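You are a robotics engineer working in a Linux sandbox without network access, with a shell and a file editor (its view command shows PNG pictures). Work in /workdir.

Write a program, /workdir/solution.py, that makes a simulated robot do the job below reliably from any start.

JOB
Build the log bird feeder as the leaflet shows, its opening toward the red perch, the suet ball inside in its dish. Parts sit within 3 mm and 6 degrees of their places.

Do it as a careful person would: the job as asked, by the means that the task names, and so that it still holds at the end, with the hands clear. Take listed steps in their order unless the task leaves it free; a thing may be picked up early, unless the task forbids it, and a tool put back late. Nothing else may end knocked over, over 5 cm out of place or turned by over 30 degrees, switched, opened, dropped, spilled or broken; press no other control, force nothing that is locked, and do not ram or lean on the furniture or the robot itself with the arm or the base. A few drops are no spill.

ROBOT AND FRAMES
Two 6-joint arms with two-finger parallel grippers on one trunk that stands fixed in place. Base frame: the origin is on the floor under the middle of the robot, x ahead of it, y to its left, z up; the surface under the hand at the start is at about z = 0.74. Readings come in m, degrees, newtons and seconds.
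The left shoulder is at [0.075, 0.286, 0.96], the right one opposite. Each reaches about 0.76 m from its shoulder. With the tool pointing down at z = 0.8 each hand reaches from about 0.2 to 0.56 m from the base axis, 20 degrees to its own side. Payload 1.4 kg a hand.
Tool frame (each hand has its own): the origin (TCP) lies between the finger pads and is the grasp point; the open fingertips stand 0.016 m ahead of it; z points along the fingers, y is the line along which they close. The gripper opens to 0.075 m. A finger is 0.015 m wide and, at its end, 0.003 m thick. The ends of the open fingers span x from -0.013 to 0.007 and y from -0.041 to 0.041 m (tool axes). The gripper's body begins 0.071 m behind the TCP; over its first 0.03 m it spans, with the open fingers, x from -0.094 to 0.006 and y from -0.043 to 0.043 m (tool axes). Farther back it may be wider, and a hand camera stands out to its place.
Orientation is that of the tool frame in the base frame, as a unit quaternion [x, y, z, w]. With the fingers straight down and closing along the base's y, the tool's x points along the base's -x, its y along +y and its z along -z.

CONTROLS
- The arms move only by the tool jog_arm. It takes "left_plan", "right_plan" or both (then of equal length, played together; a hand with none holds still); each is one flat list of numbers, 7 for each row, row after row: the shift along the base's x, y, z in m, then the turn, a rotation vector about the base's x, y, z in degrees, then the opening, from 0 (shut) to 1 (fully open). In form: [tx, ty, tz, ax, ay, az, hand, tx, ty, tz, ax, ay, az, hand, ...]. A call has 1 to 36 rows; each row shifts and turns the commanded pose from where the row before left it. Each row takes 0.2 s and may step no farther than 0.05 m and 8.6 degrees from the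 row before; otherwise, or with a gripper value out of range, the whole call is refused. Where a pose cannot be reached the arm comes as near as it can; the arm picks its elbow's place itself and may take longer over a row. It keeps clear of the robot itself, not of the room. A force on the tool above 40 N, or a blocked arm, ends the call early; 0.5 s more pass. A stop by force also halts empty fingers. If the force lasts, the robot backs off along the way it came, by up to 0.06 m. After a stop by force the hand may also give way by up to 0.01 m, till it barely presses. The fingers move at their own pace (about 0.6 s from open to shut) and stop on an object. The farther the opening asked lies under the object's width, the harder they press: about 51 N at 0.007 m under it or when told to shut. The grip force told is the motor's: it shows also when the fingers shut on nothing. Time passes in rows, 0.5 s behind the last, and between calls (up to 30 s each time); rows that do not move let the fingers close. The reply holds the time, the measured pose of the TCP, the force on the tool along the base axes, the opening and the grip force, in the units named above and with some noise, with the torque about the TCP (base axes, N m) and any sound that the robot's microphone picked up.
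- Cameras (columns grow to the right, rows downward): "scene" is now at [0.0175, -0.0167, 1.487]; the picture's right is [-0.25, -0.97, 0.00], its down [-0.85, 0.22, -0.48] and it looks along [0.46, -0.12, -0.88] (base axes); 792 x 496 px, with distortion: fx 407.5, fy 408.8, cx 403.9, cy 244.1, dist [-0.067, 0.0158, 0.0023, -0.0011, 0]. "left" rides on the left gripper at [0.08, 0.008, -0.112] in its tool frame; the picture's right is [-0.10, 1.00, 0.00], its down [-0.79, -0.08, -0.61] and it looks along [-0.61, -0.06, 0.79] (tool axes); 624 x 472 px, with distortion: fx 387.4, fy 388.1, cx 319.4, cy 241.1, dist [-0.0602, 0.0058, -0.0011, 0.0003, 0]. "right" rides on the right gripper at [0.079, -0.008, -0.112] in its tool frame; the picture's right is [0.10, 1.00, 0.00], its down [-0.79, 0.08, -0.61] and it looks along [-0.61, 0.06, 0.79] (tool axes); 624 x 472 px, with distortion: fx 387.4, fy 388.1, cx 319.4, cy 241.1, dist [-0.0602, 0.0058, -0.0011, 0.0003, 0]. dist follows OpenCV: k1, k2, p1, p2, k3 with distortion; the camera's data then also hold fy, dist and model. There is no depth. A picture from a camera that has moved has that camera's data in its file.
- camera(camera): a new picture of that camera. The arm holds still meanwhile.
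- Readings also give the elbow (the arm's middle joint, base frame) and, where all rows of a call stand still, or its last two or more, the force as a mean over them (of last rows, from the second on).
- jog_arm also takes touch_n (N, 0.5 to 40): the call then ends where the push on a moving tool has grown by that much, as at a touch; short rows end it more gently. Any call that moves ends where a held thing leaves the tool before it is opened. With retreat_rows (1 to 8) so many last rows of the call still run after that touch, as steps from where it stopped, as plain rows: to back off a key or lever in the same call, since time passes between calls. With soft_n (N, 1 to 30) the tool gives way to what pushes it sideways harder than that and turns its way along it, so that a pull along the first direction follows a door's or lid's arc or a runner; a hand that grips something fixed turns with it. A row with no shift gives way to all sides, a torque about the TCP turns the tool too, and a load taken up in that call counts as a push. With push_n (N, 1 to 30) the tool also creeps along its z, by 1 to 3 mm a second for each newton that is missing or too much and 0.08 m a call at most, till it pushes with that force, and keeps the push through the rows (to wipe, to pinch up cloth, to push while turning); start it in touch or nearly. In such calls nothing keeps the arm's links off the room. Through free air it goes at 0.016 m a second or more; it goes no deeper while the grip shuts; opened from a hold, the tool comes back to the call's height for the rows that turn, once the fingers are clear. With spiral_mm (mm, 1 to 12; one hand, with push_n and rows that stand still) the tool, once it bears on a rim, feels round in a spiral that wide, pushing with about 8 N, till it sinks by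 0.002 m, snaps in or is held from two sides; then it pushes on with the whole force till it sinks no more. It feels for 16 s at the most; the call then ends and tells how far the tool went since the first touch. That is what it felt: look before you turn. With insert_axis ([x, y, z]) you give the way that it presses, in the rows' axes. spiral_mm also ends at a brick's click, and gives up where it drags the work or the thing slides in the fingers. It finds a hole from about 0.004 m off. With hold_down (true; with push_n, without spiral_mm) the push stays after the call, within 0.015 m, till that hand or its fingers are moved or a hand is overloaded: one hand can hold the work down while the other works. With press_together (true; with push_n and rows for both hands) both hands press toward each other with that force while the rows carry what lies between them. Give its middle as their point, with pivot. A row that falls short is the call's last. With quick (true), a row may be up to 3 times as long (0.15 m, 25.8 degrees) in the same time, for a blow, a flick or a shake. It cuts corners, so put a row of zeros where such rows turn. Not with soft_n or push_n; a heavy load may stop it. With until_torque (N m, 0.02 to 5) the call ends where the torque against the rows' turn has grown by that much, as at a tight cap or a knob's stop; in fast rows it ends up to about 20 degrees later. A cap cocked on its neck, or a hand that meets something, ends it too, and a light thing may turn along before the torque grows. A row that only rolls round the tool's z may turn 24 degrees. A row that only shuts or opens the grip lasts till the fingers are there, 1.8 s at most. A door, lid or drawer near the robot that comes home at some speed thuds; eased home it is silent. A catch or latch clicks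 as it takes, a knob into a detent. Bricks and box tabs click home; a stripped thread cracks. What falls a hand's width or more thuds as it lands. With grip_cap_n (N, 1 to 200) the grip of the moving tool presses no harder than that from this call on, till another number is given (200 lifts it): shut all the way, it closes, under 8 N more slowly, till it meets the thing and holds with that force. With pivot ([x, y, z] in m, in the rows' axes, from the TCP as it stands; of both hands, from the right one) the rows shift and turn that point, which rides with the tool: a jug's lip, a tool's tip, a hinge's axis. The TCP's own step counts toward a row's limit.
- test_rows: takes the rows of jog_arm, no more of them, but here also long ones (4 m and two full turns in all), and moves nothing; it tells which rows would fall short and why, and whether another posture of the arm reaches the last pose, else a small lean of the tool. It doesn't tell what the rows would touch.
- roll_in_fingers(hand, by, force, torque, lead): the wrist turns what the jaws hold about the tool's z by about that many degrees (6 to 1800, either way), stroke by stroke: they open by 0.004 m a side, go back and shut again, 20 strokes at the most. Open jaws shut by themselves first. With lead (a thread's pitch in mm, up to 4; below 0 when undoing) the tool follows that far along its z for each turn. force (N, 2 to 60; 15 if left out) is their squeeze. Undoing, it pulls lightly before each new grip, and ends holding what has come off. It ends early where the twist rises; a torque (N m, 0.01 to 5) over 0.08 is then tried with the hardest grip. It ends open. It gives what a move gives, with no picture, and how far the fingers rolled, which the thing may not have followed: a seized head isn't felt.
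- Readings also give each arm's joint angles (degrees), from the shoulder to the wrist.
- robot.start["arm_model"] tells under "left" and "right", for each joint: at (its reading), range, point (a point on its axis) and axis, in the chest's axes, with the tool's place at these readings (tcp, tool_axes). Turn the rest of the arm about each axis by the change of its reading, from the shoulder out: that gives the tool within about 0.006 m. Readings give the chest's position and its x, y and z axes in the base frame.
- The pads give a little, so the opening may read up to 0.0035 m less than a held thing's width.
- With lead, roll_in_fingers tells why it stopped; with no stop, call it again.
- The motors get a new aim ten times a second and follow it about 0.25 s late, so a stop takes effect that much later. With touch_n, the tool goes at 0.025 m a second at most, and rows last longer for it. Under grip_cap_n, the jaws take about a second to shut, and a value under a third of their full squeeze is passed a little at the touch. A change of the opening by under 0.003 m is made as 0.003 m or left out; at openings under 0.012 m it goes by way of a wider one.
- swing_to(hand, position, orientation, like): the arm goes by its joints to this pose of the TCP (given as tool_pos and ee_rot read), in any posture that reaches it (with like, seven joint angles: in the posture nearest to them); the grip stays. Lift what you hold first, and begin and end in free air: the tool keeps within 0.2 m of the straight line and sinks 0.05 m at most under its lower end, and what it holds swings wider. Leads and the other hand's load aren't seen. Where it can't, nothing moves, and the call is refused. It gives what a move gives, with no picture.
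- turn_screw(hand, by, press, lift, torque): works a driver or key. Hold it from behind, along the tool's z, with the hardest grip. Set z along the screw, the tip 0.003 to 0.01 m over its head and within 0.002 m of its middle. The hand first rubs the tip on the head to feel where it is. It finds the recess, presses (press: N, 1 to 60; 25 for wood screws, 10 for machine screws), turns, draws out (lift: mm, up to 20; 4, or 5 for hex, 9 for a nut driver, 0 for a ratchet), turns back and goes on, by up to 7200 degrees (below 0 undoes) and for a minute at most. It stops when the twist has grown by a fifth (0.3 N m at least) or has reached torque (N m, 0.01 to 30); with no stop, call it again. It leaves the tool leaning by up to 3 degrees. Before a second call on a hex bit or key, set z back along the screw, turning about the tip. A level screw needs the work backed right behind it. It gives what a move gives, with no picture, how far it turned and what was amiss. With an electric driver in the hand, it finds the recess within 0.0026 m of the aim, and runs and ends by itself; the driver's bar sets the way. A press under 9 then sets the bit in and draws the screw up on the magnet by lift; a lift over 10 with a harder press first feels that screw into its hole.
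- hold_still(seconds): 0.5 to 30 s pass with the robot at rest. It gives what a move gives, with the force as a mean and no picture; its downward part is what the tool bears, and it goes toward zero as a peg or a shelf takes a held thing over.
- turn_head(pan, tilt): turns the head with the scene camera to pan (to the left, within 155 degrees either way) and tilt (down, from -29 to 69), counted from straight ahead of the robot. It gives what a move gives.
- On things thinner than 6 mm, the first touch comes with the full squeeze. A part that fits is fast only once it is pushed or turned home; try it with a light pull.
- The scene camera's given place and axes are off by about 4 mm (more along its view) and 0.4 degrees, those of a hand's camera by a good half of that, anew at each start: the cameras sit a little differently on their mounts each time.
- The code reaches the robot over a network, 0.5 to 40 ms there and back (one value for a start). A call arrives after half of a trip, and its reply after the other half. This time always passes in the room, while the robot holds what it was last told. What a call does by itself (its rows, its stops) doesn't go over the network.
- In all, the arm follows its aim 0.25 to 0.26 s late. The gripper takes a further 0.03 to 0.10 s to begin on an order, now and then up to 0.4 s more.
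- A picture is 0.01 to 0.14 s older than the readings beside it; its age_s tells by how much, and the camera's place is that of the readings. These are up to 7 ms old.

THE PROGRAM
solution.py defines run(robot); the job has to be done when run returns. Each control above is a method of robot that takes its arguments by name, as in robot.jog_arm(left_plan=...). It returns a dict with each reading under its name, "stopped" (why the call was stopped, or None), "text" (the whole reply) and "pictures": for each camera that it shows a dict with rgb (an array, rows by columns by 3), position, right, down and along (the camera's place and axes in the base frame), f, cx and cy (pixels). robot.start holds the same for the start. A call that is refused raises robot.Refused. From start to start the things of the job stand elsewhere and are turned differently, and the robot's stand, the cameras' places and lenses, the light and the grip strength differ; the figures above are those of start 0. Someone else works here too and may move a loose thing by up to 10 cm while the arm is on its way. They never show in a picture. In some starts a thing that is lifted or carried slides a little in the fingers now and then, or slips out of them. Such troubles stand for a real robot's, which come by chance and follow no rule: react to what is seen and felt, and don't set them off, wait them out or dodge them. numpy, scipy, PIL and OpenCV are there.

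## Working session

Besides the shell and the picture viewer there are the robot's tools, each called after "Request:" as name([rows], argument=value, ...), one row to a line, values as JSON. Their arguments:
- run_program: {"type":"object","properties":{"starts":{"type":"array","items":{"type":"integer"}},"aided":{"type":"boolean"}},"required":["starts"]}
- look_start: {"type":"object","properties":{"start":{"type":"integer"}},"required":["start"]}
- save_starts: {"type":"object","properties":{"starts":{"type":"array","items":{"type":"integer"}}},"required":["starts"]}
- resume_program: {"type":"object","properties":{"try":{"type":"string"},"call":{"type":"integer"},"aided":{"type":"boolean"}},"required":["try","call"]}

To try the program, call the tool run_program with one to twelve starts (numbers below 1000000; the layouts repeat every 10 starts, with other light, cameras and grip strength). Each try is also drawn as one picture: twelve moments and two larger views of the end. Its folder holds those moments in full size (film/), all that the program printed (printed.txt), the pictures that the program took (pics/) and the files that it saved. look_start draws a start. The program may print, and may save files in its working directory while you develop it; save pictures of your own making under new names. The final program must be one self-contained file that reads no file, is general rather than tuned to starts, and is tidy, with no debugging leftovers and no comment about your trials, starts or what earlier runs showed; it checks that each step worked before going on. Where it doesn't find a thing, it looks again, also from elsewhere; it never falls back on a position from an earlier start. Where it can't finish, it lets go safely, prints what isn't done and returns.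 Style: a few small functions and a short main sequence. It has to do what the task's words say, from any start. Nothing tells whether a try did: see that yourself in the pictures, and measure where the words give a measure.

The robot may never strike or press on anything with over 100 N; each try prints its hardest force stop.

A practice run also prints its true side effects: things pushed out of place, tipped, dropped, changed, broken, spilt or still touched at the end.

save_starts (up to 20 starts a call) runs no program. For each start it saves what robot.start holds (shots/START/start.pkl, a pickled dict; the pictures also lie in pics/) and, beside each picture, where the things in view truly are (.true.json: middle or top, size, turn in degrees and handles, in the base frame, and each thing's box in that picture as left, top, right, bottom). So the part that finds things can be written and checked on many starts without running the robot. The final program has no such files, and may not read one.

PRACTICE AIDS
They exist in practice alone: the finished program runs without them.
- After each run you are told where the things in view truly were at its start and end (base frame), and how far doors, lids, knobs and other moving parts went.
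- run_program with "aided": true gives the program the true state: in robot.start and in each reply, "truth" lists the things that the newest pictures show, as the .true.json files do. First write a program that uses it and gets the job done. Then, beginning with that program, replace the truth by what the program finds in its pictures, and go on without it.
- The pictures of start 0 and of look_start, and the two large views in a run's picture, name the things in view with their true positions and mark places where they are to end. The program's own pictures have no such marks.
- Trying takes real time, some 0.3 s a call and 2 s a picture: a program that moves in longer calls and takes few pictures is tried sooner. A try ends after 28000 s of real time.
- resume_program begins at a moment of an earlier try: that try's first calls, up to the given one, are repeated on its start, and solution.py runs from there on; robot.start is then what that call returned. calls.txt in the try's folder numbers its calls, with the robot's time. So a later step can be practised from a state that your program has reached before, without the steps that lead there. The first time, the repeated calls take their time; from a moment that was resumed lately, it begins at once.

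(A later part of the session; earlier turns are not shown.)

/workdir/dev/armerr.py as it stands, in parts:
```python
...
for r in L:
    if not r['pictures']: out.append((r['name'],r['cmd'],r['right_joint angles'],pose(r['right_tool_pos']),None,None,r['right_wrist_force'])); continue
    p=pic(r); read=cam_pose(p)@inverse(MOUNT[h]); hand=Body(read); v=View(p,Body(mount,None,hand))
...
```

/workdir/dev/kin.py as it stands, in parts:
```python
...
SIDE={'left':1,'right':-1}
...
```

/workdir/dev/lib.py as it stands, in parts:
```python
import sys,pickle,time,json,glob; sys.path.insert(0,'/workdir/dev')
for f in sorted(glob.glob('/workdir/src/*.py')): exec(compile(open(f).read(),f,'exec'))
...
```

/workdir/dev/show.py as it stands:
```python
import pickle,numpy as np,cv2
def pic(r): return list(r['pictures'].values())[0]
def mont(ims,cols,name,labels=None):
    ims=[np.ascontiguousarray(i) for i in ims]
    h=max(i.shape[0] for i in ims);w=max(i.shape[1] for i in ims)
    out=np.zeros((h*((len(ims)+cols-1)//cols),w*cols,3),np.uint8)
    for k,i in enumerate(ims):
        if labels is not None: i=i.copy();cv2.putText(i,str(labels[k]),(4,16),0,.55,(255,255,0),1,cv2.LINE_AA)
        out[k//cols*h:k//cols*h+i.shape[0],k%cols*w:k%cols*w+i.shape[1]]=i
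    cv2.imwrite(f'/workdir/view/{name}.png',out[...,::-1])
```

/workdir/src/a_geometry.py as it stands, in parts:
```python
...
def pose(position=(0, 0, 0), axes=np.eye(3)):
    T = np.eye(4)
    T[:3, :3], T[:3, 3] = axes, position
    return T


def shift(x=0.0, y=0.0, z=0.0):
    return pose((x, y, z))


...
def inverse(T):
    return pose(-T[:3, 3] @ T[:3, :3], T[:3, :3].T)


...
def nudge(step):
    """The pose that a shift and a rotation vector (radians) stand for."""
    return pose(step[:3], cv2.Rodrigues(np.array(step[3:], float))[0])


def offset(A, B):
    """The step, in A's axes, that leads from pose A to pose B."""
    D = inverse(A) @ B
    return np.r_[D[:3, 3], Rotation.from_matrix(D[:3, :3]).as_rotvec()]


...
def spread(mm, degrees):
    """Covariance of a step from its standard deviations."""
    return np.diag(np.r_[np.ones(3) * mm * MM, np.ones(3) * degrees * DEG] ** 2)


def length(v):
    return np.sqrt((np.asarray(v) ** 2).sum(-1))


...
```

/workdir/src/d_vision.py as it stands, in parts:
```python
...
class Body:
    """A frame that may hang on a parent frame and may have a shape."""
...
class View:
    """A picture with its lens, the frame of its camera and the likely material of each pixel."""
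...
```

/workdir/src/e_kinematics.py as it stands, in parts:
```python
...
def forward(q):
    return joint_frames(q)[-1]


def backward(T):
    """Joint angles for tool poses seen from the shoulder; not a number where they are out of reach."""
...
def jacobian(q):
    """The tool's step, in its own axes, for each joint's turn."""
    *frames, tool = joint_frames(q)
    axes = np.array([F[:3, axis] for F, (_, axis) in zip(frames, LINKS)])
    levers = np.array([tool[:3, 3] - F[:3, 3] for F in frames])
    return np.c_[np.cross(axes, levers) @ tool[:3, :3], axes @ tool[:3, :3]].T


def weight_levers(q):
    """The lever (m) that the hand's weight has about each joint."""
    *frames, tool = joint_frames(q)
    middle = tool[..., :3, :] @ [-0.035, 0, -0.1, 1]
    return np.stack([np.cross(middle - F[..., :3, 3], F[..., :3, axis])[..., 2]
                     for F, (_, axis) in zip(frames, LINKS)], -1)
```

View /workdir/view/a.png

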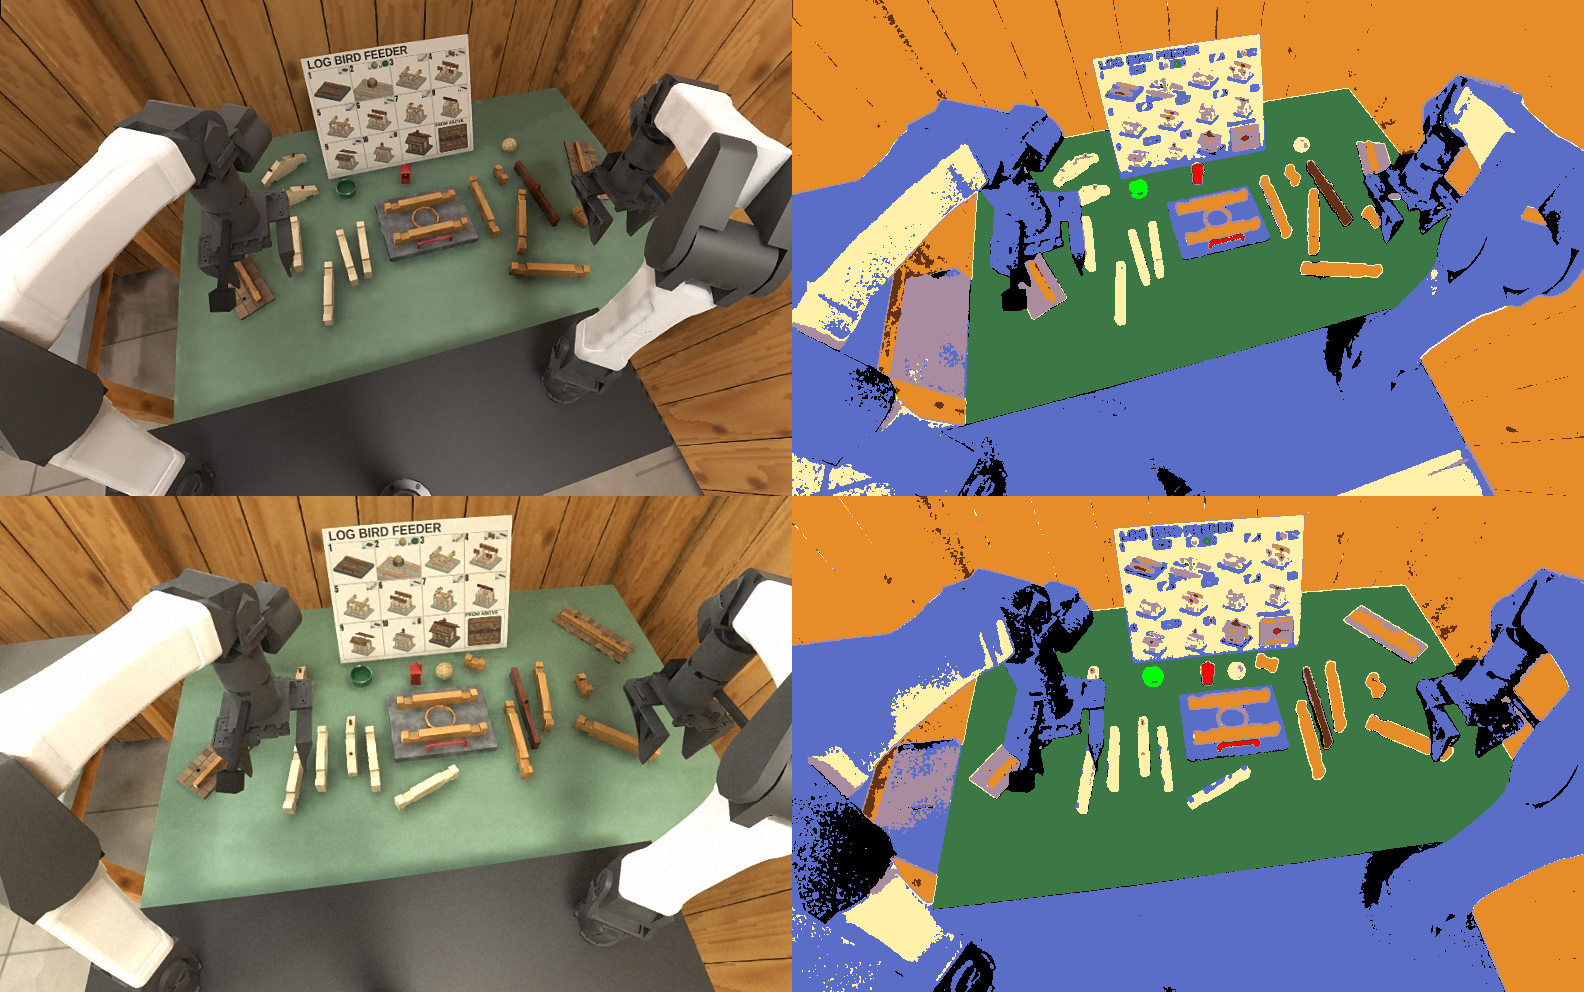

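```bash
cd /workdir; cat > src/f_arm.py <<'E'
# ---------------------------------------------------------------- one arm

MOUNTS = {side: nudge(np.r_[np.multiply(place, MM), np.multiply(lean, DEG)]) for side, place, lean in (
    ("left", (79.45, 7.85, -111.88), (-28.44, -31.35, 91.77)),
    ("right", (80.54, -8.78, -111.35), (-30.57, -27.72, 81.09)))}
FULL_OPENING = 0.075
JOINT_FRICTION = np.array([0.1, 0.3, 0.3, 0.5, 0.6, 0.45]) * DEG

# How far the true arm may be from its readings: the shoulder's place, each joint's zero, its sag and its play
# under the hand's weight, the tool's place, and a rest that holds for nearby postures only.
ERROR_SIZES = np.sqrt(np.r_[spread(10, 1).diagonal(), (np.array([1.5, 1.5, 2, 3.5, 3, 3]) * DEG) ** 2,
                            (np.array([0.01, 1.5, 2, 4, 4, 4]) * DEG) ** 2,
                            (np.array([0.01, 0.01, 0.01, 0.5, 0.5, 0.4]) * DEG) ** 2,
                            spread(1.5, 0.4).diagonal(), spread(1.5, 0.45).diagonal()])


class Trouble(Exception):
    """A step did not go as planned."""


def camera_pose(picture):
    axes = np.array([picture[name] for name in ("right", "down", "along")]).T
    return pose(picture["position"], Rotation.from_matrix(axes).as_matrix())


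class Arm:
    """Moves one arm by joint angles and learns from its camera where the hand truly is."""

    def __init__(self, robot, side):
        self.robot, self.side = robot, side
        self.shoulder = shift(0.06, 0.3 * SIDE[side], robot.start["chest position"][2])
        self.errors, self.doubt = np.zeros((6, 6)), np.diag(ERROR_SIZES ** 2)
        self.hand = Body(np.eye(4), SHAPES["palm"])
        self.camera = Body(MOUNTS[side], None, self.hand)
        self.fingers = [Body(np.eye(4), SHAPES["finger"], self.hand) for _ in range(2)]
        self.held, self.grip = None, FULL_OPENING
        self.read(robot.start)
        self.aim = self.seen_at = self.q

    def read(self, reply):
        angles = np.delete(reply[self.side + "_joint angles"], 2) - [0, 0, 0, 0, 90, 0]
        self.q, self.opening = angles * DEG, reply[self.side + "_opening"]
        self.force = np.array(reply[self.side + "_wrist_force"])
        self.hand.local = self.tool_at(self.q)
        for finger, sign in zip(self.fingers, (1, -1)):
            finger.local = np.diag([1, sign, 1, 1]) @ shift(y=self.opening / 2)

    def loads(self, q):
        levers = weight_levers(q)
        return np.stack([np.ones_like(levers), levers, np.tanh(levers / 0.008)], -2)

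    def tool_at(self, q):
        q = q + (self.loads(q) * self.errors[1:4]).sum(-2)
        return self.shoulder @ nudge(self.errors[0]) @ forward(q) @ nudge(self.errors[4:].sum(0))

    def angles_for(self, T):
        """The readings at which the tool truly has these poses; not a number where the arm cannot get there."""
        q = backward(inverse(self.shoulder @ nudge(self.errors[0])) @ T @ inverse(nudge(self.errors[4:].sum(0))))
        q = q - (self.loads(q - self.errors[1]) * self.errors[1:4]).sum(-2)
        return np.where(((q > JOINT_LOW) & (q < JOINT_HIGH)).all(-1, keepdims=True), q, np.nan)

    def sensitivity(self):
        T, J = forward(self.q), jacobian(self.q)
        back = T[:3, :3].T
        carried = np.block([[back, back @ np.cross(T[:3, 3], np.eye(3))], [0 * back, back]])
        return np.hstack([carried, *(J * load for load in self.loads(self.q)), np.eye(6), np.eye(6)])

    def expect(self):
        """The pose that the hand should have now, and its covariance."""
        kept = np.r_[np.ones(30), np.full(6, 0.9 * math.exp(-length(self.q - self.seen_at) / 0.6))]
        self.errors[5] *= kept[-1]
        self.doubt = self.doubt * np.outer(kept, kept) + np.diag((1 - kept ** 2) * ERROR_SIZES ** 2)
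        self.seen_at, self.hand.local, H = self.q, self.tool_at(self.q), self.sensitivity()
        return self.hand.local, H @ self.doubt @ H.T

    def learn(self, doubt):
        """Takes over the hand's pose as a fit has left it."""
        H, seen = self.sensitivity(), self.hand.local
        before = H @ self.doubt @ H.T
        gain = self.doubt @ H.T @ np.linalg.inv(before)
        for _ in range(3):
            self.errors += (gain @ offset(self.tool_at(self.q), seen)).reshape(6, 6)
        self.doubt -= gain @ (before - doubt) @ gain.T

    def picture(self):
        return View(self.robot.camera(camera=self.side)["pictures"][self.side], self.camera)

    def follow(self, path, pace=1.0, **options):
        """Goes straight from one set of joint angles to the next, at that share of the greatest speed."""
        rows = []
        for (a, b), share in zip(itertools.pairwise([self.aim, *path]), np.broadcast_to(pace, len(path))):
            fine = self.steps(a, b, 20)
            most = max(length(fine[:, :3]).max() / 0.045, length(fine[:, 3:]).max() / 8, np.abs(b - a).max() / 4)
            rows += list(self.steps(a, b, max(1, math.ceil(20 * most / share))))
        self.aim = path[-1]
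        for part in np.array_split(np.c_[rows, np.full(len(rows), self.grip / FULL_OPENING)], math.ceil(len(rows) / 36)):
            reply = self.robot.jog_arm(**{self.side + "_plan": part.ravel().tolist()}, **options)
            self.read(reply)
            if reply["stopped"]:
                self.aim = self.q
                raise Trouble(f"the {self.side} arm stopped: {reply['stopped']}")

    @staticmethod
    def steps(a, b, count):
        T = forward(np.linspace(a, b, count + 1))
        turns = Rotation.from_matrix(T[1:, :3, :3] @ T[:-1, :3, :3].transpose(0, 2, 1))
        return np.c_[np.diff(T[:, :3, 3], axis=0), turns.as_rotvec(degrees=True)]

    def set_grip(self, opening, **options):
        self.grip = min(opening, FULL_OPENING)
        self.follow([self.aim], **options)
E
cat > dev/rec.py <<'E'
import time,pickle,numpy as np,cv2
class Rec:
    """wraps robot: logs calls, keeps pictures on disk"""
    def __init__(s,robot): s._r=robot; s.start=robot.start; s.Refused=robot.Refused; s.n=0; s.f=open('rec.pkl','wb'); s.spent=0; s.last=robot.start; s.truth=robot.start.get('truth'); pickle.dump(('start',{},robot.start),s.f)
    def __getattr__(s,name):
        def call(**k):
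            t=time.time(); r=getattr(s._r,name)(**k); s.n+=1; s.spent+=time.time()-t
            if name!='camera': s.last=r
            else: s.truth=r.get('truth')
            pickle.dump((name,k,r),s.f); s.f.flush(); return r
        return call
def load(path):
    f=open(path,'rb')
    while True:
        try: yield pickle.load(f)
        except EOFError: return
E
cat > solution.py <<'E'
import sys; sys.path.insert(0,'/workdir/dev')
from lib import *
from rec import Rec
def run(robot):
    robot=Rec(robot); out=open('out.txt','w'); t0=time.time()
    A={h:Arm(robot,h) for h in SIDE}
    def rep(a):
        T=a.shoulder@forward(a.q); print(a.side,a.q/DEG,(a.aim-a.q)/DEG,(T[:3,3]-robot.last[a.side+'_tool_pos'])*1e3,robot.last['clock'],time.time()-t0,time.time(),file=out)
    for h,a in A.items():
        rep(a); a.follow([np.array([SIDE[h]*85,0,105,72,0,0])*DEG]); rep(a)
    robot.camera(camera='scene')
    pan,tilt=robot.start['head pan, tilt']
    robot.turn_head(pan=pan-20,tilt=tilt-8); robot.camera(camera='scene')
E
python - <<'E'
import json,pickle
for s in range(20):
    t=json.load(open(f'/workdir/shots/{s}/pics/000_scene.true.json'))['things']; d=pickle.load(open(f'/workdir/shots/{s}/start.pkl','rb'))
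    print(s,{x['foot_top_z'][0] for x in t},d['chest position'],d['arm_model']['left']['point'][0],end=' | ')
E
sed -n 1,40p dev/kin.py
```

```text
0 {0.74} [0.0, -0.0001, 0.9601] [0.06, 0.3, -0.0409] | 1 {0.74} [-0.0001, 0.0001, 0.9599] [0.06, 0.3, -0.0409] | 2 {0.74} [-0.0001, 0.0001, 0.96] [0.06, 0.3, -0.0409] | 3 {0.74} [0.0001, -0.0001, 0.9601] [0.06, 0.3, -0.0409] | 4 {0.74} [-0.0, -0.0, 0.9599] [0.06, 0.3, -0.0409] | 5 {0.74} [0.0001, -0.0002, 0.9602] [0.06, 0.3, -0.0409] | 6 {0.74} [0.0001, 0.0, 0.9601] [0.06, 0.3, -0.0409] | 7 {0.74} [-0.0001, -0.0, 0.9601] [0.06, 0.3, -0.0409] | 8 {0.74} [0.0001, -0.0001, 0.96] [0.06, 0.3, -0.0409] | 9 {0.74} [0.0001, -0.0, 0.9599] [0.06, 0.3, -0.0409] | 10 {0.74} [-0.0, 0.0001, 0.9599] [0.06, 0.3, -0.0409] | 11 {0.74} [0.0001, -0.0, 0.9601] [0.06, 0.3, -0.0409] | 12 {0.74} [0.0001, -0.0002, 0.96] [0.06, 0.3, -0.0409] | 13 {0.74} [-0.0, 0.0002, 0.9599] [0.06, 0.3, -0.0409] | 14 {0.74} [0.0, -0.0, 0.96] [0.06, 0.3, -0.0409] | 15 {0.74} [0.0002, 0.0, 0.9601] [0.06, 0.3, -0.0409] | 16 {0.74} [0.0001, -0.0, 0.9601] [0.06, 0.3, -0.0409] | 17 {0.74} [0.0001, -0.0001, 0.9599] [0.06, 0.3, -0.0409] | 18 {0.74} [0.0001, -0.0, 0.9601] [0.06, 0.3, -0.0409] | 19 {0.74} [-0.0001, -0.0, 0.9601] [0.06, 0.3, -0.0409] | import numpy as np, math
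from scipy.spatial.transform import Rotation as Rot
DOWN=np.diag([-1.,1,-1])
def Rx(a): c,s=math.cos(math.radians(a)),math.sin(math.radians(a)); return np.array([[1,0,0],[0,c,-s],[0,s,c]])
def Ry(a): c,s=math.cos(math.radians(a)),math.sin(math.radians(a)); return np.array([[c,0,s],[0,1,0],[-s,0,c]])
def Rz(a): c,s=math.cos(math.radians(a)),math.sin(math.radians(a)); return np.array([[c,-s,0],[s,c,0],[0,0,1]])
SIDE={'left':1,'right':-1}
LO=np.array([-140,-88,14,-88,-88,-118.]);HI=np.array([140,118,175,88,88,118.])
L1=.264;L2=math.hypot(.245,.06);A2=math.degrees(math.atan2(.06,.245))
def ik(h,p,R):
    W=np.asarray(p)-R@[.044,0,.1663]-[.06,.3*SIDE[h],.96]
    a1=math.degrees(math.atan2(W[1],W[0]))
    M=Rz(-a1)@R@DOWN
    a5=math.asin(-M[1,2]); ph=math.atan2(M[0,2],M[2,2]); a6=math.atan2(M[1,0],M[1,1])
    r=math.hypot(W[0],W[1])-.02+.074*math.sin(ph); z=W[2]+.074*math.cos(ph)
    c=(r*r+z*z-L1*L1-L2*L2)/(2*L1*L2)
    if abs(c)>1: return None
    e=math.acos(c); a2=math.atan2(r,z)-math.atan2(L2*math.sin(e),L1+L2*c)
    q2=math.degrees(a2);q3=math.degrees(e)+A2
    q=np.array([a1,q2,q3,math.degrees(ph)+180-q2-q3,math.degrees(a5),math.degrees(a6)])
    return q if (q>LO).all() and (q<HI).all() else None
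```

```bash
cd /workdir/dev; cat > t.py <<'E'
from lib import *
print((shift(.06,-.3,.96)@forward(np.array([29.6,44.9,69.3,48.8,9.3,27.9])*DEG))[:3,3]*1e3)
class R: start=pickle.load(open('/workdir/shots/0/start.pkl','rb'))
a=Arm(R,'right'); a.q=np.array([29.6,44.9,69.3,48.8,9.3,27.9])*DEG
H=a.sensitivity(); T=a.tool_at(a.q); N=[]
for i in range(36):
    a.errors=np.zeros((6,6)); a.errors.flat[i]=1e-6; N.append(offset(T,a.tool_at(a.q))/1e-6)
print(np.abs(H-np.array(N).T).max())
a.errors=(np.random.randn(36)*ERROR_SIZES).reshape(6,6); print((a.angles_for(a.tool_at(a.q))-a.q)/DEG)
print(shift(.06,-.3,.96)@forward(np.array([-85,0,105,72,0,0])*DEG))
E
python t.py
```

```text
[480.92 -53.35 859.04]
2.022341198115729e-07
[ 0. -0.  0.  0. -0.  0.]
[[-0.09  1.    0.    0.08]
 [ 0.99  0.09 -0.05 -0.54]
 [-0.05  0.   -1.    0.98]
 [ 0.    0.    0.    1.  ]]
```

Request:
run_program(starts=[0,1,2,3,4,5,6,7,8,9], aided=true)

```text
start 0: the program ran to its end; ended at 5 s after 5 calls; force stops 0; side effects: none; picture: runs/009_start0/film.png
truly, at the start (base frame, m): pale cross log middle [0.647, -0.247, 0.756], turned -61.0 degrees; pale cross log middle [0.335, -0.08, 0.756], turned 2.0 degrees; pale cross log middle [0.389, 0.029, 0.756], turned -17.0 degrees; pale cross log middle [0.503, 0.221, 0.756], turned 2.0 degrees; long log middle [0.504, -0.393, 0.756], turned 11.0 degrees; long log middle [0.246, -0.298, 0.756], turned -100.0 degrees; long log middle [0.384, -0.454, 0.756], turned -6.0 degrees; corner stub middle [0.496, -0.58, 0.756], turned 37.0 degrees; corner stub middle [0.41, -0.555, 0.756], turned 118.0 degrees; pale gable middle [0.571, 0.071, 0.764], turned -81.0 degrees; pale gable middle [0.675, 0.045, 0.764], turned -91.0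 degrees; dark ridge beam middle [0.525, -0.502, 0.762], turned 0.0 degrees; shingle roof panel middle [0.352, 0.196, 0.75], turned -78.0 degrees; shingle roof panel middle [0.554, -0.671, 0.75], turned -178.0 degrees; red bell turret middle [0.724, -0.537, 0.773], turned 122.0 degrees; green feed dish middle [0.65, -0.097, 0.75], turned -168.0 degrees
truly, at the end (base frame, m): pale cross log middle [0.647, -0.247, 0.756], turned -61.0 degrees; pale cross log middle [0.335, -0.08, 0.756], turned 2.0 degrees; pale cross log middle [0.389, 0.029, 0.756], turned -17.0 degrees; pale cross log middle [0.503, 0.221, 0.756], turned 2.0 degrees; long log middle [0.504, -0.393, 0.756], turned 11.0 degrees; long log middle [0.246, -0.298, 0.756], turned -100.0 degrees; long log middle [0.384, -0.454, 0.756], turned -6.0 degrees; corner stub middle [0.496, -0.58, 0.756], turned 37.0 degrees; corner stub middle [0.41, -0.555, 0.756], turned 118.0 degrees; pale gable middle [0.571, 0.071, 0.764], turned -81.0 degrees; pale gable middle [0.675, 0.045, 0.764], turned -91.0 degrees; dark ridge beam middle [0.525, -0.502, 0.762], turned 0.0 degrees; shingle roof panel middle [0.352, 0.196, 0.75], turned -78.0 degrees; shingle roof panel middle [0.554, -0.671, 0.75], turned -178.0 degrees; red bell turret middle [0.724, -0.537, 0.773], turned 122.0 degrees; green feed dish middle [0.65, -0.097, 0.75], turned -168.0 degrees

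start 1: the program ran to its end; ended at 5 s after 5 calls; force stops 0; side effects: none; picture: runs/009_start1/film.png
truly, at the start (base frame, m): pale cross log middle [0.47, -0.042, 0.756], turned -6.0 degrees; pale cross log middle [0.467, 0.004, 0.756], turned 0.0 degrees; pale cross log middle [0.341, 0.066, 0.756], turned -17.0 degrees; pale cross log middle [0.494, 0.082, 0.756], turned -32.0 degrees; long log middle [0.486, -0.356, 0.756], turned 1.0 degrees; long log middle [0.497, -0.395, 0.756], turned 2.0 degrees; long log middle [0.439, -0.437, 0.756], turned 179.0 degrees; corner stub middle [0.399, -0.546, 0.756], turned -52.0 degrees; corner stub middle [0.662, -0.576, 0.756], turned 163.0 degrees; pale gable middle [0.616, 0.089, 0.764], turned -93.0 degrees; pale gable middle [0.752, 0.127, 0.764], turned -6.0 degrees; dark ridge beam middle [0.453, -0.48, 0.762], turned 3.0 degrees; shingle roof panel middle [0.548, 0.268, 0.75], turned 153.0 degrees; shingle roof panel middle [0.572, -0.682, 0.75], turned -165.0 degrees; red bell turret middle [0.649, -0.329, 0.773], turned -79.0 degrees; green feed dish middle [0.655, -0.034, 0.75], turned -78.0 degrees
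truly, at the end (base frame, m): pale cross log middle [0.47, -0.042, 0.756], turned -6.0 degrees; pale cross log middle [0.467, 0.004, 0.756], turned 0.0 degrees; pale cross log middle [0.341, 0.066, 0.756], turned -17.0 degrees; pale cross log middle [0.494, 0.082, 0.756], turned -32.0 degrees; long log middle [0.486, -0.356, 0.756], turned 1.0 degrees; long log middle [0.497, -0.395, 0.756], turned 2.0 degrees; long log middle [0.439, -0.437, 0.756], turned 179.0 degrees; corner stub middle [0.399, -0.546, 0.756], turned -52.0 degrees; corner stub middle [0.662, -0.576, 0.756], turned 163.0 degrees; pale gable middle [0.616, 0.089, 0.764], turned -93.0 degrees; pale gable middle [0.752, 0.127, 0.764], turned -6.0 degrees; dark ridge beam middle [0.453, -0.48, 0.762], turned 3.0 degrees; shingle roof panel middle [0.548, 0.268, 0.75], turned 153.0 degrees; shingle roof panel middle [0.572, -0.682, 0.75], turned -165.0 degrees; red bell turret middle [0.649, -0.329, 0.773], turned -79.0 degrees; green feed dish middle [0.655, -0.034, 0.75], turned -78.0 degrees

start 2: the program ran to its end; ended at 5 s after 5 calls; force stops 0; side effects: none; picture: runs/009_start2/film.png
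truly, at the start (base frame, m): pale cross log middle [0.362, -0.058, 0.756], turned -109.0 degrees; pale cross log middle [0.453, 0.165, 0.756], turned 8.0 degrees; pale cross log middle [0.402, 0.546, 0.756], turned -14.0 degrees; pale cross log middle [0.267, 0.232, 0.756], turned 133.0 degrees; long log middle [0.537, -0.148, 0.756], turned 1.0 degrees; long log middle [0.525, -0.186, 0.756], turned -2.0 degrees; long log middle [0.466, -0.54, 0.756], turned -171.0 degrees; corner stub middle [0.246, -0.252, 0.756], turned 153.0 degrees; corner stub middle [0.263, -0.1, 0.756], turned 90.0 degrees; pale gable middle [0.589, 0.303, 0.764], turned -96.0 degrees; pale gable middle [0.501, 0.307, 0.764], turned 124.0 degrees; dark ridge beam middle [0.543, -0.247, 0.762], turned 6.0 degrees; shingle roof panel middle [0.513, 0.434, 0.75], turned 0.0 degrees; shingle roof panel middle [0.464, -0.428, 0.75], turned -173.0 degrees; red bell turret middle [0.708, -0.268, 0.773], turned -37.0 degrees; green feed dish middle [0.622, 0.167, 0.75], turned 100.0 degrees
truly, at the end (base frame, m): pale cross log middle [0.362, -0.058, 0.756], turned -109.0 degrees; pale cross log middle [0.453, 0.165, 0.756], turned 8.0 degrees; pale cross log middle [0.402, 0.546, 0.756], turned -14.0 degrees; pale cross log middle [0.267, 0.232, 0.756], turned 133.0 degrees; long log middle [0.537, -0.148, 0.756], turned 1.0 degrees; long log middle [0.525, -0.186, 0.756], turned -2.0 degrees; long log middle [0.466, -0.54, 0.756], turned -171.0 degrees; corner stub middle [0.246, -0.252, 0.756], turned 153.0 degrees; corner stub middle [0.263, -0.1, 0.756], turned 90.0 degrees; pale gable middle [0.589, 0.303, 0.764], turned -96.0 degrees; pale gable middle [0.501, 0.307, 0.764], turned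 124.0 degrees; dark ridge beam middle [0.543, -0.247, 0.762], turned 6.0 degrees; shingle roof panel middle [0.513, 0.434, 0.75], turned 0.0 degrees; shingle roof panel middle [0.464, -0.428, 0.75], turned -173.0 degrees; red bell turret middle [0.708, -0.268, 0.773], turned -37.0 degrees; green feed dish middle [0.622, 0.167, 0.75], turned 100.0 degrees

start 3: the program ran to its end; ended at 5 s after 5 calls; force stops 0; side effects: none; picture: runs/009_start3/film.png
truly, at the start (base frame, m): pale cross log middle [0.315, -0.173, 0.756], turned -144.0 degrees; pale cross log middle [0.503, -0.04, 0.756], turned -6.0 degrees; pale cross log middle [0.45, 0.055, 0.756], turned -14.0 degrees; pale cross log middle [0.465, 0.105, 0.756], turned 0.0 degrees; long log middle [0.317, -0.46, 0.756], turned 6.0 degrees; long log middle [0.514, -0.382, 0.756], turned 12.0 degrees; long log middle [0.691, -0.562, 0.756], turned 108.0 degrees; corner stub middle [0.404, -0.54, 0.756], turned -8.0 degrees; corner stub middle [0.541, -0.607, 0.756], turned -142.0 degrees; pale gable middle [0.601, 0.304, 0.764], turned 0.0 degrees; pale gable middle [0.637, 0.043, 0.764], turned 153.0 degrees; dark ridge beam middle [0.515, -0.5, 0.762], turned 0.0 degrees; shingle roof panel middle [0.502, 0.2, 0.75], turned 11.0 degrees; shingle roof panel middle [0.382, -0.668, 0.75], turned 149.0 degrees; red bell turret middle [0.309, -0.336, 0.773], turned 141.0 degrees; green feed dish middle [0.642, -0.221, 0.75], turned 154.0 degrees
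truly, at the end (base frame, m): pale cross log middle [0.315, -0.173, 0.756], turned -144.0 degrees; pale cross log middle [0.503, -0.04, 0.756], turned -6.0 degrees; pale cross log middle [0.45, 0.055, 0.756], turned -14.0 degrees; pale cross log middle [0.465, 0.105, 0.756], turned 0.0 degrees; long log middle [0.317, -0.46, 0.756], turned 6.0 degrees; long log middle [0.514, -0.382, 0.756], turned 12.0 degrees; long log middle [0.691, -0.562, 0.756], turned 108.0 degrees; corner stub middle [0.404, -0.54, 0.756], turned -8.0 degrees; corner stub middle [0.541, -0.607, 0.756], turned -142.0 degrees; pale gable middle [0.601, 0.304, 0.764], turned 0.0 degrees; pale gable middle [0.637, 0.043, 0.764], turned 153.0 degrees; dark ridge beam middle [0.515, -0.5, 0.762], turned 0.0 degrees; shingle roof panel middle [0.502, 0.2, 0.75], turned 11.0 degrees; shingle roof panel middle [0.382, -0.668, 0.75], turned 149.0 degrees; red bell turret middle [0.309, -0.336, 0.773], turned 141.0 degrees; green feed dish middle [0.642, -0.221, 0.75], turned 154.0 degrees

start 4: the program ran to its end; ended at 5 s after 5 calls; force stops 0; side effects: none; picture: runs/009_start4/film.png
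truly, at the start (base frame, m): pale cross log middle [0.436, -0.011, 0.756], turned 26.0 degrees; pale cross log middle [0.405, 0.115, 0.756], turned 4.0 degrees; pale cross log middle [0.44, 0.064, 0.756], turned 1.0 degrees; pale cross log middle [0.707, 0.138, 0.756], turned -6.0 degrees; long log middle [0.521, -0.351, 0.756], turned 11.0 degrees; long log middle [0.5, -0.407, 0.756], turned 0.0 degrees; long log middle [0.476, -0.452, 0.756], turned -6.0 degrees; corner stub middle [0.46, -0.518, 0.756], turned 97.0 degrees; corner stub middle [0.54, -0.559, 0.756], turned 167.0 degrees; pale gable middle [0.598, -0.001, 0.764], turned -115.0 degrees; pale gable middle [0.549, 0.328, 0.764], turned 21.0 degrees; dark ridge beam middle [0.718, -0.449, 0.762], turned 6.0 degrees; shingle roof panel middle [0.52, 0.235, 0.75], turned 0.0 degrees; shingle roof panel middle [0.606, -0.66, 0.75], turned -170.0 degrees; red bell turret middle [0.632, -0.171, 0.773], turned -116.0 degrees; green feed dish middle [0.368, -0.139, 0.75], turned 14.0 degrees
truly, at the end (base frame, m): pale cross log middle [0.436, -0.011, 0.756], turned 26.0 degrees; pale cross log middle [0.405, 0.115, 0.756], turned 4.0 degrees; pale cross log middle [0.44, 0.064, 0.756], turned 1.0 degrees; pale cross log middle [0.707, 0.138, 0.756], turned -6.0 degrees; long log middle [0.521, -0.351, 0.756], turned 11.0 degrees; long log middle [0.5, -0.407, 0.756], turned 0.0 degrees; long log middle [0.476, -0.452, 0.756], turned -6.0 degrees; corner stub middle [0.46, -0.518, 0.756], turned 97.0 degrees; corner stub middle [0.54, -0.559, 0.756], turned 167.0 degrees; pale gable middle [0.598, -0.001, 0.764], turned -115.0 degrees; pale gable middle [0.549, 0.328, 0.764], turned 21.0 degrees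; dark ridge beam middle [0.718, -0.449, 0.762], turned 6.0 degrees; shingle roof panel middle [0.52, 0.235, 0.75], turned 0.0 degrees; shingle roof panel middle [0.606, -0.66, 0.75], turned -170.0 degrees; red bell turret middle [0.632, -0.171, 0.773], turned -116.0 degrees; green feed dish middle [0.368, -0.139, 0.75], turned 14.0 degrees

start 5: the program ran to its end; ended at 6 s after 5 calls; force stops 0; side effects: none; picture: runs/009_start5/film.png
truly, at the start (base frame, m): pale cross log middle [0.477, -0.091, 0.756], turned 7.0 degrees; pale cross log middle [0.429, -0.012, 0.756], turned -2.0 degrees; pale cross log middle [0.487, 0.107, 0.756], turned -178.0 degrees; pale cross log middle [0.445, 0.052, 0.756], turned 11.0 degrees; long log middle [0.463, -0.396, 0.756], turned -2.0 degrees; long log middle [0.506, -0.44, 0.756], turned -2.0 degrees; long log middle [0.541, -0.49, 0.756], turned 0.0 degrees; corner stub middle [0.664, -0.687, 0.756], turned 47.0 degrees; corner stub middle [0.657, -0.329, 0.756], turned 44.0 degrees; pale gable middle [0.577, -0.004, 0.764], turned -92.0 degrees; pale gable middle [0.676, -0.037, 0.764], turned 85.0 degrees; dark ridge beam middle [0.474, -0.549, 0.762], turned 2.0 degrees; shingle roof panel middle [0.535, 0.231, 0.75], turned -20.0 degrees; shingle roof panel middle [0.421, -0.706, 0.75], turned -51.0 degrees; red bell turret middle [0.608, -0.618, 0.773], turned -34.0 degrees; green feed dish middle [0.351, -0.21, 0.75], turned 88.0 degrees
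truly, at the end (base frame, m): pale cross log middle [0.477, -0.091, 0.756], turned 7.0 degrees; pale cross log middle [0.429, -0.012, 0.756], turned -2.0 degrees; pale cross log middle [0.487, 0.107, 0.756], turned -178.0 degrees; pale cross log middle [0.445, 0.052, 0.756], turned 11.0 degrees; long log middle [0.463, -0.396, 0.756], turned -2.0 degrees; long log middle [0.506, -0.44, 0.756], turned -2.0 degrees; long log middle [0.541, -0.49, 0.756], turned 0.0 degrees; corner stub middle [0.664, -0.687, 0.756], turned 47.0 degrees; corner stub middle [0.657, -0.329, 0.756], turned 44.0 degrees; pale gable middle [0.577, -0.004, 0.764], turned -92.0 degrees; pale gable middle [0.676, -0.037, 0.764], turned 85.0 degrees; dark ridge beam middle [0.474, -0.549, 0.762], turned 2.0 degrees; shingle roof panel middle [0.535, 0.231, 0.75], turned -20.0 degrees; shingle roof panel middle [0.421, -0.706, 0.75], turned -51.0 degrees; red bell turret middle [0.608, -0.618, 0.773], turned -34.0 degrees; green feed dish middle [0.351, -0.21, 0.75], turned 88.0 degrees

start 6: the program ran to its end; ended at 5 s after 5 calls; force stops 0; side effects: none; picture: runs/009_start6/film.png
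truly, at the start (base frame, m): pale cross log middle [0.398, -0.106, 0.756], turned 176.0 degrees; pale cross log middle [0.429, -0.059, 0.756], turned -7.0 degrees; pale cross log middle [0.256, -0.023, 0.756], turned -2.0 degrees; pale cross log middle [0.464, 0.014, 0.756], turned -159.0 degrees; long log middle [0.314, -0.576, 0.756], turned 100.0 degrees; long log middle [0.475, -0.462, 0.756], turned -2.0 degrees; long log middle [0.5, -0.5, 0.756], turned -1.0 degrees; corner stub middle [0.519, -0.579, 0.756], turned 19.0 degrees; corner stub middle [0.652, -0.433, 0.756], turned -58.0 degrees; pale gable middle [0.588, -0.011, 0.764], turned -91.0 degrees; pale gable middle [0.753, 0.006, 0.764], turned 1.0 degrees; dark ridge beam middle [0.522, -0.534, 0.762], turned 0.0 degrees; shingle roof panel middle [0.444, 0.222, 0.75], turned 147.0 degrees; shingle roof panel middle [0.545, -0.694, 0.75], turned -173.0 degrees; red bell turret middle [0.659, -0.495, 0.773], turned 74.0 degrees; green feed dish middle [0.649, -0.145, 0.75], turned -15.0 degrees
truly, at the end (base frame, m): pale cross log middle [0.398, -0.106, 0.756], turned 176.0 degrees; pale cross log middle [0.429, -0.059, 0.756], turned -7.0 degrees; pale cross log middle [0.256, -0.023, 0.756], turned -2.0 degrees; pale cross log middle [0.464, 0.014, 0.756], turned -159.0 degrees; long log middle [0.314, -0.576, 0.756], turned 100.0 degrees; long log middle [0.475, -0.462, 0.756], turned -2.0 degrees; long log middle [0.5, -0.5, 0.756], turned -1.0 degrees; corner stub middle [0.519, -0.579, 0.756], turned 19.0 degrees; corner stub middle [0.652, -0.433, 0.756], turned -58.0 degrees; pale gable middle [0.588, -0.011, 0.764], turned -91.0 degrees; pale gable middle [0.753, 0.006, 0.764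], turned 1.0 degrees; dark ridge beam middle [0.522, -0.534, 0.762], turned 0.0 degrees; shingle roof panel middle [0.444, 0.222, 0.75], turned 147.0 degrees; shingle roof panel middle [0.545, -0.694, 0.75], turned -173.0 degrees; red bell turret middle [0.659, -0.495, 0.773], turned 74.0 degrees; green feed dish middle [0.649, -0.145, 0.75], turned -15.0 degrees

start 7: the program ran to its end; ended at 5 s after 5 calls; force stops 0; side effects: none; picture: runs/009_start7/film.png
truly, at the start (base frame, m): pale cross log middle [0.464, -0.038, 0.756], turned 176.0 degrees; pale cross log middle [0.453, 0.005, 0.756], turned 4.0 degrees; pale cross log middle [0.376, 0.06, 0.756], turned -10.0 degrees; pale cross log middle [0.521, 0.115, 0.756], turned -2.0 degrees; long log middle [0.509, -0.355, 0.756], turned 178.0 degrees; long log middle [0.298, -0.435, 0.756], turned -108.0 degrees; long log middle [0.442, -0.431, 0.756], turned -24.0 degrees; corner stub middle [0.593, -0.44, 0.756], turned -176.0 degrees; corner stub middle [0.412, -0.584, 0.756], turned -164.0 degrees; pale gable middle [0.773, 0.122, 0.764], turned 121.0 degrees; pale gable middle [0.663, 0.114, 0.764], turned -75.0 degrees; dark ridge beam middle [0.517, -0.509, 0.762], turned 4.0 degrees; shingle roof panel middle [0.481, 0.258, 0.75], turned 22.0 degrees; shingle roof panel middle [0.564, -0.693, 0.75], turned 161.0 degrees; red bell turret middle [0.656, -0.191, 0.773], turned 168.0 degrees; green feed dish middle [0.66, -0.03, 0.75], turned 108.0 degrees
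truly, at the end (base frame, m): pale cross log middle [0.464, -0.038, 0.756], turned 176.0 degrees; pale cross log middle [0.453, 0.005, 0.756], turned 4.0 degrees; pale cross log middle [0.376, 0.06, 0.756], turned -10.0 degrees; pale cross log middle [0.521, 0.115, 0.756], turned -2.0 degrees; long log middle [0.509, -0.355, 0.756], turned 178.0 degrees; long log middle [0.298, -0.435, 0.756], turned -108.0 degrees; long log middle [0.442, -0.431, 0.756], turned -24.0 degrees; corner stub middle [0.593, -0.44, 0.756], turned -176.0 degrees; corner stub middle [0.412, -0.584, 0.756], turned -164.0 degrees; pale gable middle [0.773, 0.122, 0.764], turned 121.0 degrees; pale gable middle [0.663, 0.114, 0.764], turned -75.0 degrees; dark ridge beam middle [0.517, -0.509, 0.762], turned 4.0 degrees; shingle roof panel middle [0.481, 0.258, 0.75], turned 22.0 degrees; shingle roof panel middle [0.564, -0.693, 0.75], turned 161.0 degrees; red bell turret middle [0.656, -0.191, 0.773], turned 168.0 degrees; green feed dish middle [0.66, -0.03, 0.75], turned 108.0 degrees

start 8: the program ran to its end; ended at 5 s after 5 calls; force stops 0; side effects: none; picture: runs/009_start8/film.png
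truly, at the start (base frame, m): pale cross log middle [0.393, 0.007, 0.756], turned 0.0 degrees; pale cross log middle [0.465, 0.055, 0.756], turned -2.0 degrees; pale cross log middle [0.454, 0.107, 0.756], turned 6.0 degrees; pale cross log middle [0.408, 0.175, 0.756], turned -9.0 degrees; long log middle [0.655, -0.263, 0.756], turned 79.0 degrees; long log middle [0.465, -0.322, 0.756], turned -14.0 degrees; long log middle [0.53, -0.388, 0.756], turned -6.0 degrees; corner stub middle [0.45, -0.534, 0.756], turned -136.0 degrees; corner stub middle [0.328, -0.336, 0.756], turned 92.0 degrees; pale gable middle [0.594, 0.14, 0.764], turned -97.0 degrees; pale gable middle [0.739, 0.219, 0.764], turned -91.0 degrees; dark ridge beam middle [0.536, -0.445, 0.762], turned -2.0 degrees; shingle roof panel middle [0.47, 0.321, 0.75], turned 8.0 degrees; shingle roof panel middle [0.66, -0.627, 0.75], turned 171.0 degrees; red bell turret middle [0.527, -0.504, 0.773], turned -43.0 degrees; green feed dish middle [0.609, 0.016, 0.75], turned 72.0 degrees
truly, at the end (base frame, m): pale cross log middle [0.393, 0.007, 0.756], turned 0.0 degrees; pale cross log middle [0.465, 0.055, 0.756], turned -2.0 degrees; pale cross log middle [0.454, 0.107, 0.756], turned 6.0 degrees; pale cross log middle [0.408, 0.175, 0.756], turned -9.0 degrees; long log middle [0.655, -0.263, 0.756], turned 79.0 degrees; long log middle [0.465, -0.322, 0.756], turned -14.0 degrees; long log middle [0.53, -0.388, 0.756], turned -6.0 degrees; corner stub middle [0.45, -0.534, 0.756], turned -136.0 degrees; corner stub middle [0.328, -0.336, 0.756], turned 92.0 degrees; pale gable middle [0.594, 0.14, 0.764], turned -97.0 degrees; pale gable middle [0.739, 0.219, 0.764], turned -91.0 degrees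; dark ridge beam middle [0.536, -0.445, 0.762], turned -2.0 degrees; shingle roof panel middle [0.47, 0.321, 0.75], turned 8.0 degrees; shingle roof panel middle [0.66, -0.627, 0.75], turned 171.0 degrees; red bell turret middle [0.527, -0.504, 0.773], turned -43.0 degrees; green feed dish middle [0.609, 0.016, 0.75], turned 72.0 degrees

start 9: the program ran to its end; ended at 5 s after 5 calls; force stops 0; side effects: none; picture: runs/009_start9/film.png
truly, at the start (base frame, m): pale cross log middle [0.43, 0.004, 0.756], turned 1.0 degrees; pale cross log middle [0.351, -0.097, 0.756], turned -66.0 degrees; pale cross log middle [0.445, 0.11, 0.756], turned -3.0 degrees; pale cross log middle [0.404, 0.165, 0.756], turned -9.0 degrees; long log middle [0.438, -0.307, 0.756], turned -2.0 degrees; long log middle [0.41, -0.523, 0.756], turned -126.0 degrees; long log middle [0.542, -0.398, 0.756], turned -10.0 degrees; corner stub middle [0.559, -0.503, 0.756], turned -176.0 degrees; corner stub middle [0.658, -0.264, 0.756], turned 57.0 degrees; pale gable middle [0.471, 0.045, 0.764], turned 177.0 degrees; pale gable middle [0.632, 0.151, 0.764], turned 2.0 degrees; dark ridge beam middle [0.519, -0.346, 0.762], turned -2.0 degrees; shingle roof panel middle [0.496, 0.32, 0.75], turned -39.0 degrees; shingle roof panel middle [0.735, -0.604, 0.75], turned -144.0 degrees; red bell turret middle [0.635, -0.115, 0.773], turned -99.0 degrees; green feed dish middle [0.658, 0.013, 0.75], turned -102.0 degrees
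truly, at the end (base frame, m): pale cross log middle [0.43, 0.004, 0.756], turned 1.0 degrees; pale cross log middle [0.351, -0.097, 0.756], turned -66.0 degrees; pale cross log middle [0.445, 0.11, 0.756], turned -3.0 degrees; pale cross log middle [0.404, 0.165, 0.756], turned -9.0 degrees; long log middle [0.438, -0.307, 0.756], turned -2.0 degrees; long log middle [0.41, -0.523, 0.756], turned -126.0 degrees; long log middle [0.542, -0.398, 0.756], turned -10.0 degrees; corner stub middle [0.559, -0.503, 0.756], turned -176.0 degrees; corner stub middle [0.658, -0.264, 0.756], turned 57.0 degrees; pale gable middle [0.471, 0.045, 0.764], turned 177.0 degrees; pale gable middle [0.632, 0.151, 0.764], turned 2.0 degrees; dark ridge beam middle [0.519, -0.346, 0.762], turned -2.0 degrees; shingle roof panel middle [0.496, 0.32, 0.75], turned -39.0 degrees; shingle roof panel middle [0.735, -0.604, 0.75], turned -144.0 degrees; red bell turret middle [0.635, -0.115, 0.773], turned -99.0 degrees; green feed dish middle [0.658, 0.013, 0.75], turned -102.0 degrees
```

```bash
cd /workdir/dev; cat ../runs/009_start{0,1,2}/out.txt; cat > t.py <<'E'
from lib import *
for a,b in itertools.product((1,-1),(1,-1)): print(a,b,(shift(.06,-.3,.96)@forward(np.array([29.6,44.9,69.3,48.8,9.3*a,27.9*b])*DEG))[:3,3]*1e3)
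E
python t.py; for s in 0 1 2 3 4 5 6 7 8 9; do head -1 ../runs/009_start$s/out.txt | awk '{print $NF}'; done
```

```text
left [43.  14.7 90.8 74.2  0.3 42.4] [0. 0. 0. 0. 0. 0.] [ 38.71 420.01  -0.02] 0.0 0.0011374950408935547 1798965432.4015355
left [ 82.9 -17.2 120.   79.5   1.   79.9] [  2.1  17.2 -15.   -7.5  -1.  -79.9] [ 80.15 350.9   -0.1 ] 1.8 1.376946210861206 1798965433.777344
right [-40.6   4.4 103.1  73.    0.5 -40.1] [0. 0. 0. 0. 0. 0.] [38.82 45.59  0.03] 1.8 1.3773236274719238 1798965433.777721
right [-84.3   1.  104.5  71.4   0.9 -77.9] [-0.7 -1.   0.5  0.6 -0.9 77.9] [90.66  8.74  0.05] 3.3 2.574108123779297 1798965434.9745054
left [34.8 22.4 80.6 76.8  0.5 34.2] [0. 0. 0. 0. 0. 0.] [ 26.23 385.17  -0.31] 0.0 0.0011641979217529297 1798965432.6498072
left [ 76.3 -27.4 125.4  83.8   1.8  89.1] [  8.7  27.4 -20.4 -11.8  -1.8 -89.1] [ 75.39 274.2   -0.06] 2.2 1.5596034526824951 1798965434.2082458
right [-36.9   4.4  98.6  76.8   0.4 -36.4] [0. 0. 0. 0. 0. 0.] [33.01 44.16 -0.36] 2.2 1.5599539279937744 1798965434.2085962
right [-82.9   1.6 104.1  71.6   0.8 -69.2] [-2.1 -1.6  0.9  0.4 -0.8 69.2] [86.33 10.73  0.08] 3.9 2.881946563720703 1798965435.5305886
left [-41.2   3.8  92.2  84.2   0.5 -40.7] [0. 0. 0. 0. 0. 0.] [  39.49 -333.42    0.36] 0.0 0.0010254383087158203 1798965465.7034311
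left [-50.7  26.1  65.7  86.1   0.3 -22. ] [135.7 -26.1  39.3 -14.1  -0.3  22. ] [  26.71 -543.18   -0.19] 1.4 1.0526175498962402 1798965466.7550237
right [-25.2   5.2  96.9  78.5   0.6 -24.8] [0. 0. 0. 0. 0. 0.] [17.57 36.59 -0.04] 1.4 1.0530221462249756 1798965466.7554276
right [-81.9   4.2 101.   71.9   1.4 -45.7] [-3.1 -4.2  4.   0.1 -1.4 45.7] [70.14 10.11 -0.07] 3.3 2.4433257579803467 1798965468.1457312
1 1 [480.92 -53.35 859.04]
1 -1 [459.15 -18.97 865.4 ]
-1 1 [ 505.78 -101.04  865.4 ]
-1 -1 [487.39 -64.75 859.04]
1798965432.4015355
1798965432.6498072
1798965465.7034311
1798965429.2628717
1798965433.0707586
1798965446.86404
1798965451.6116223
1798965449.0563965
1798965467.3855395
1798965452.21921
```

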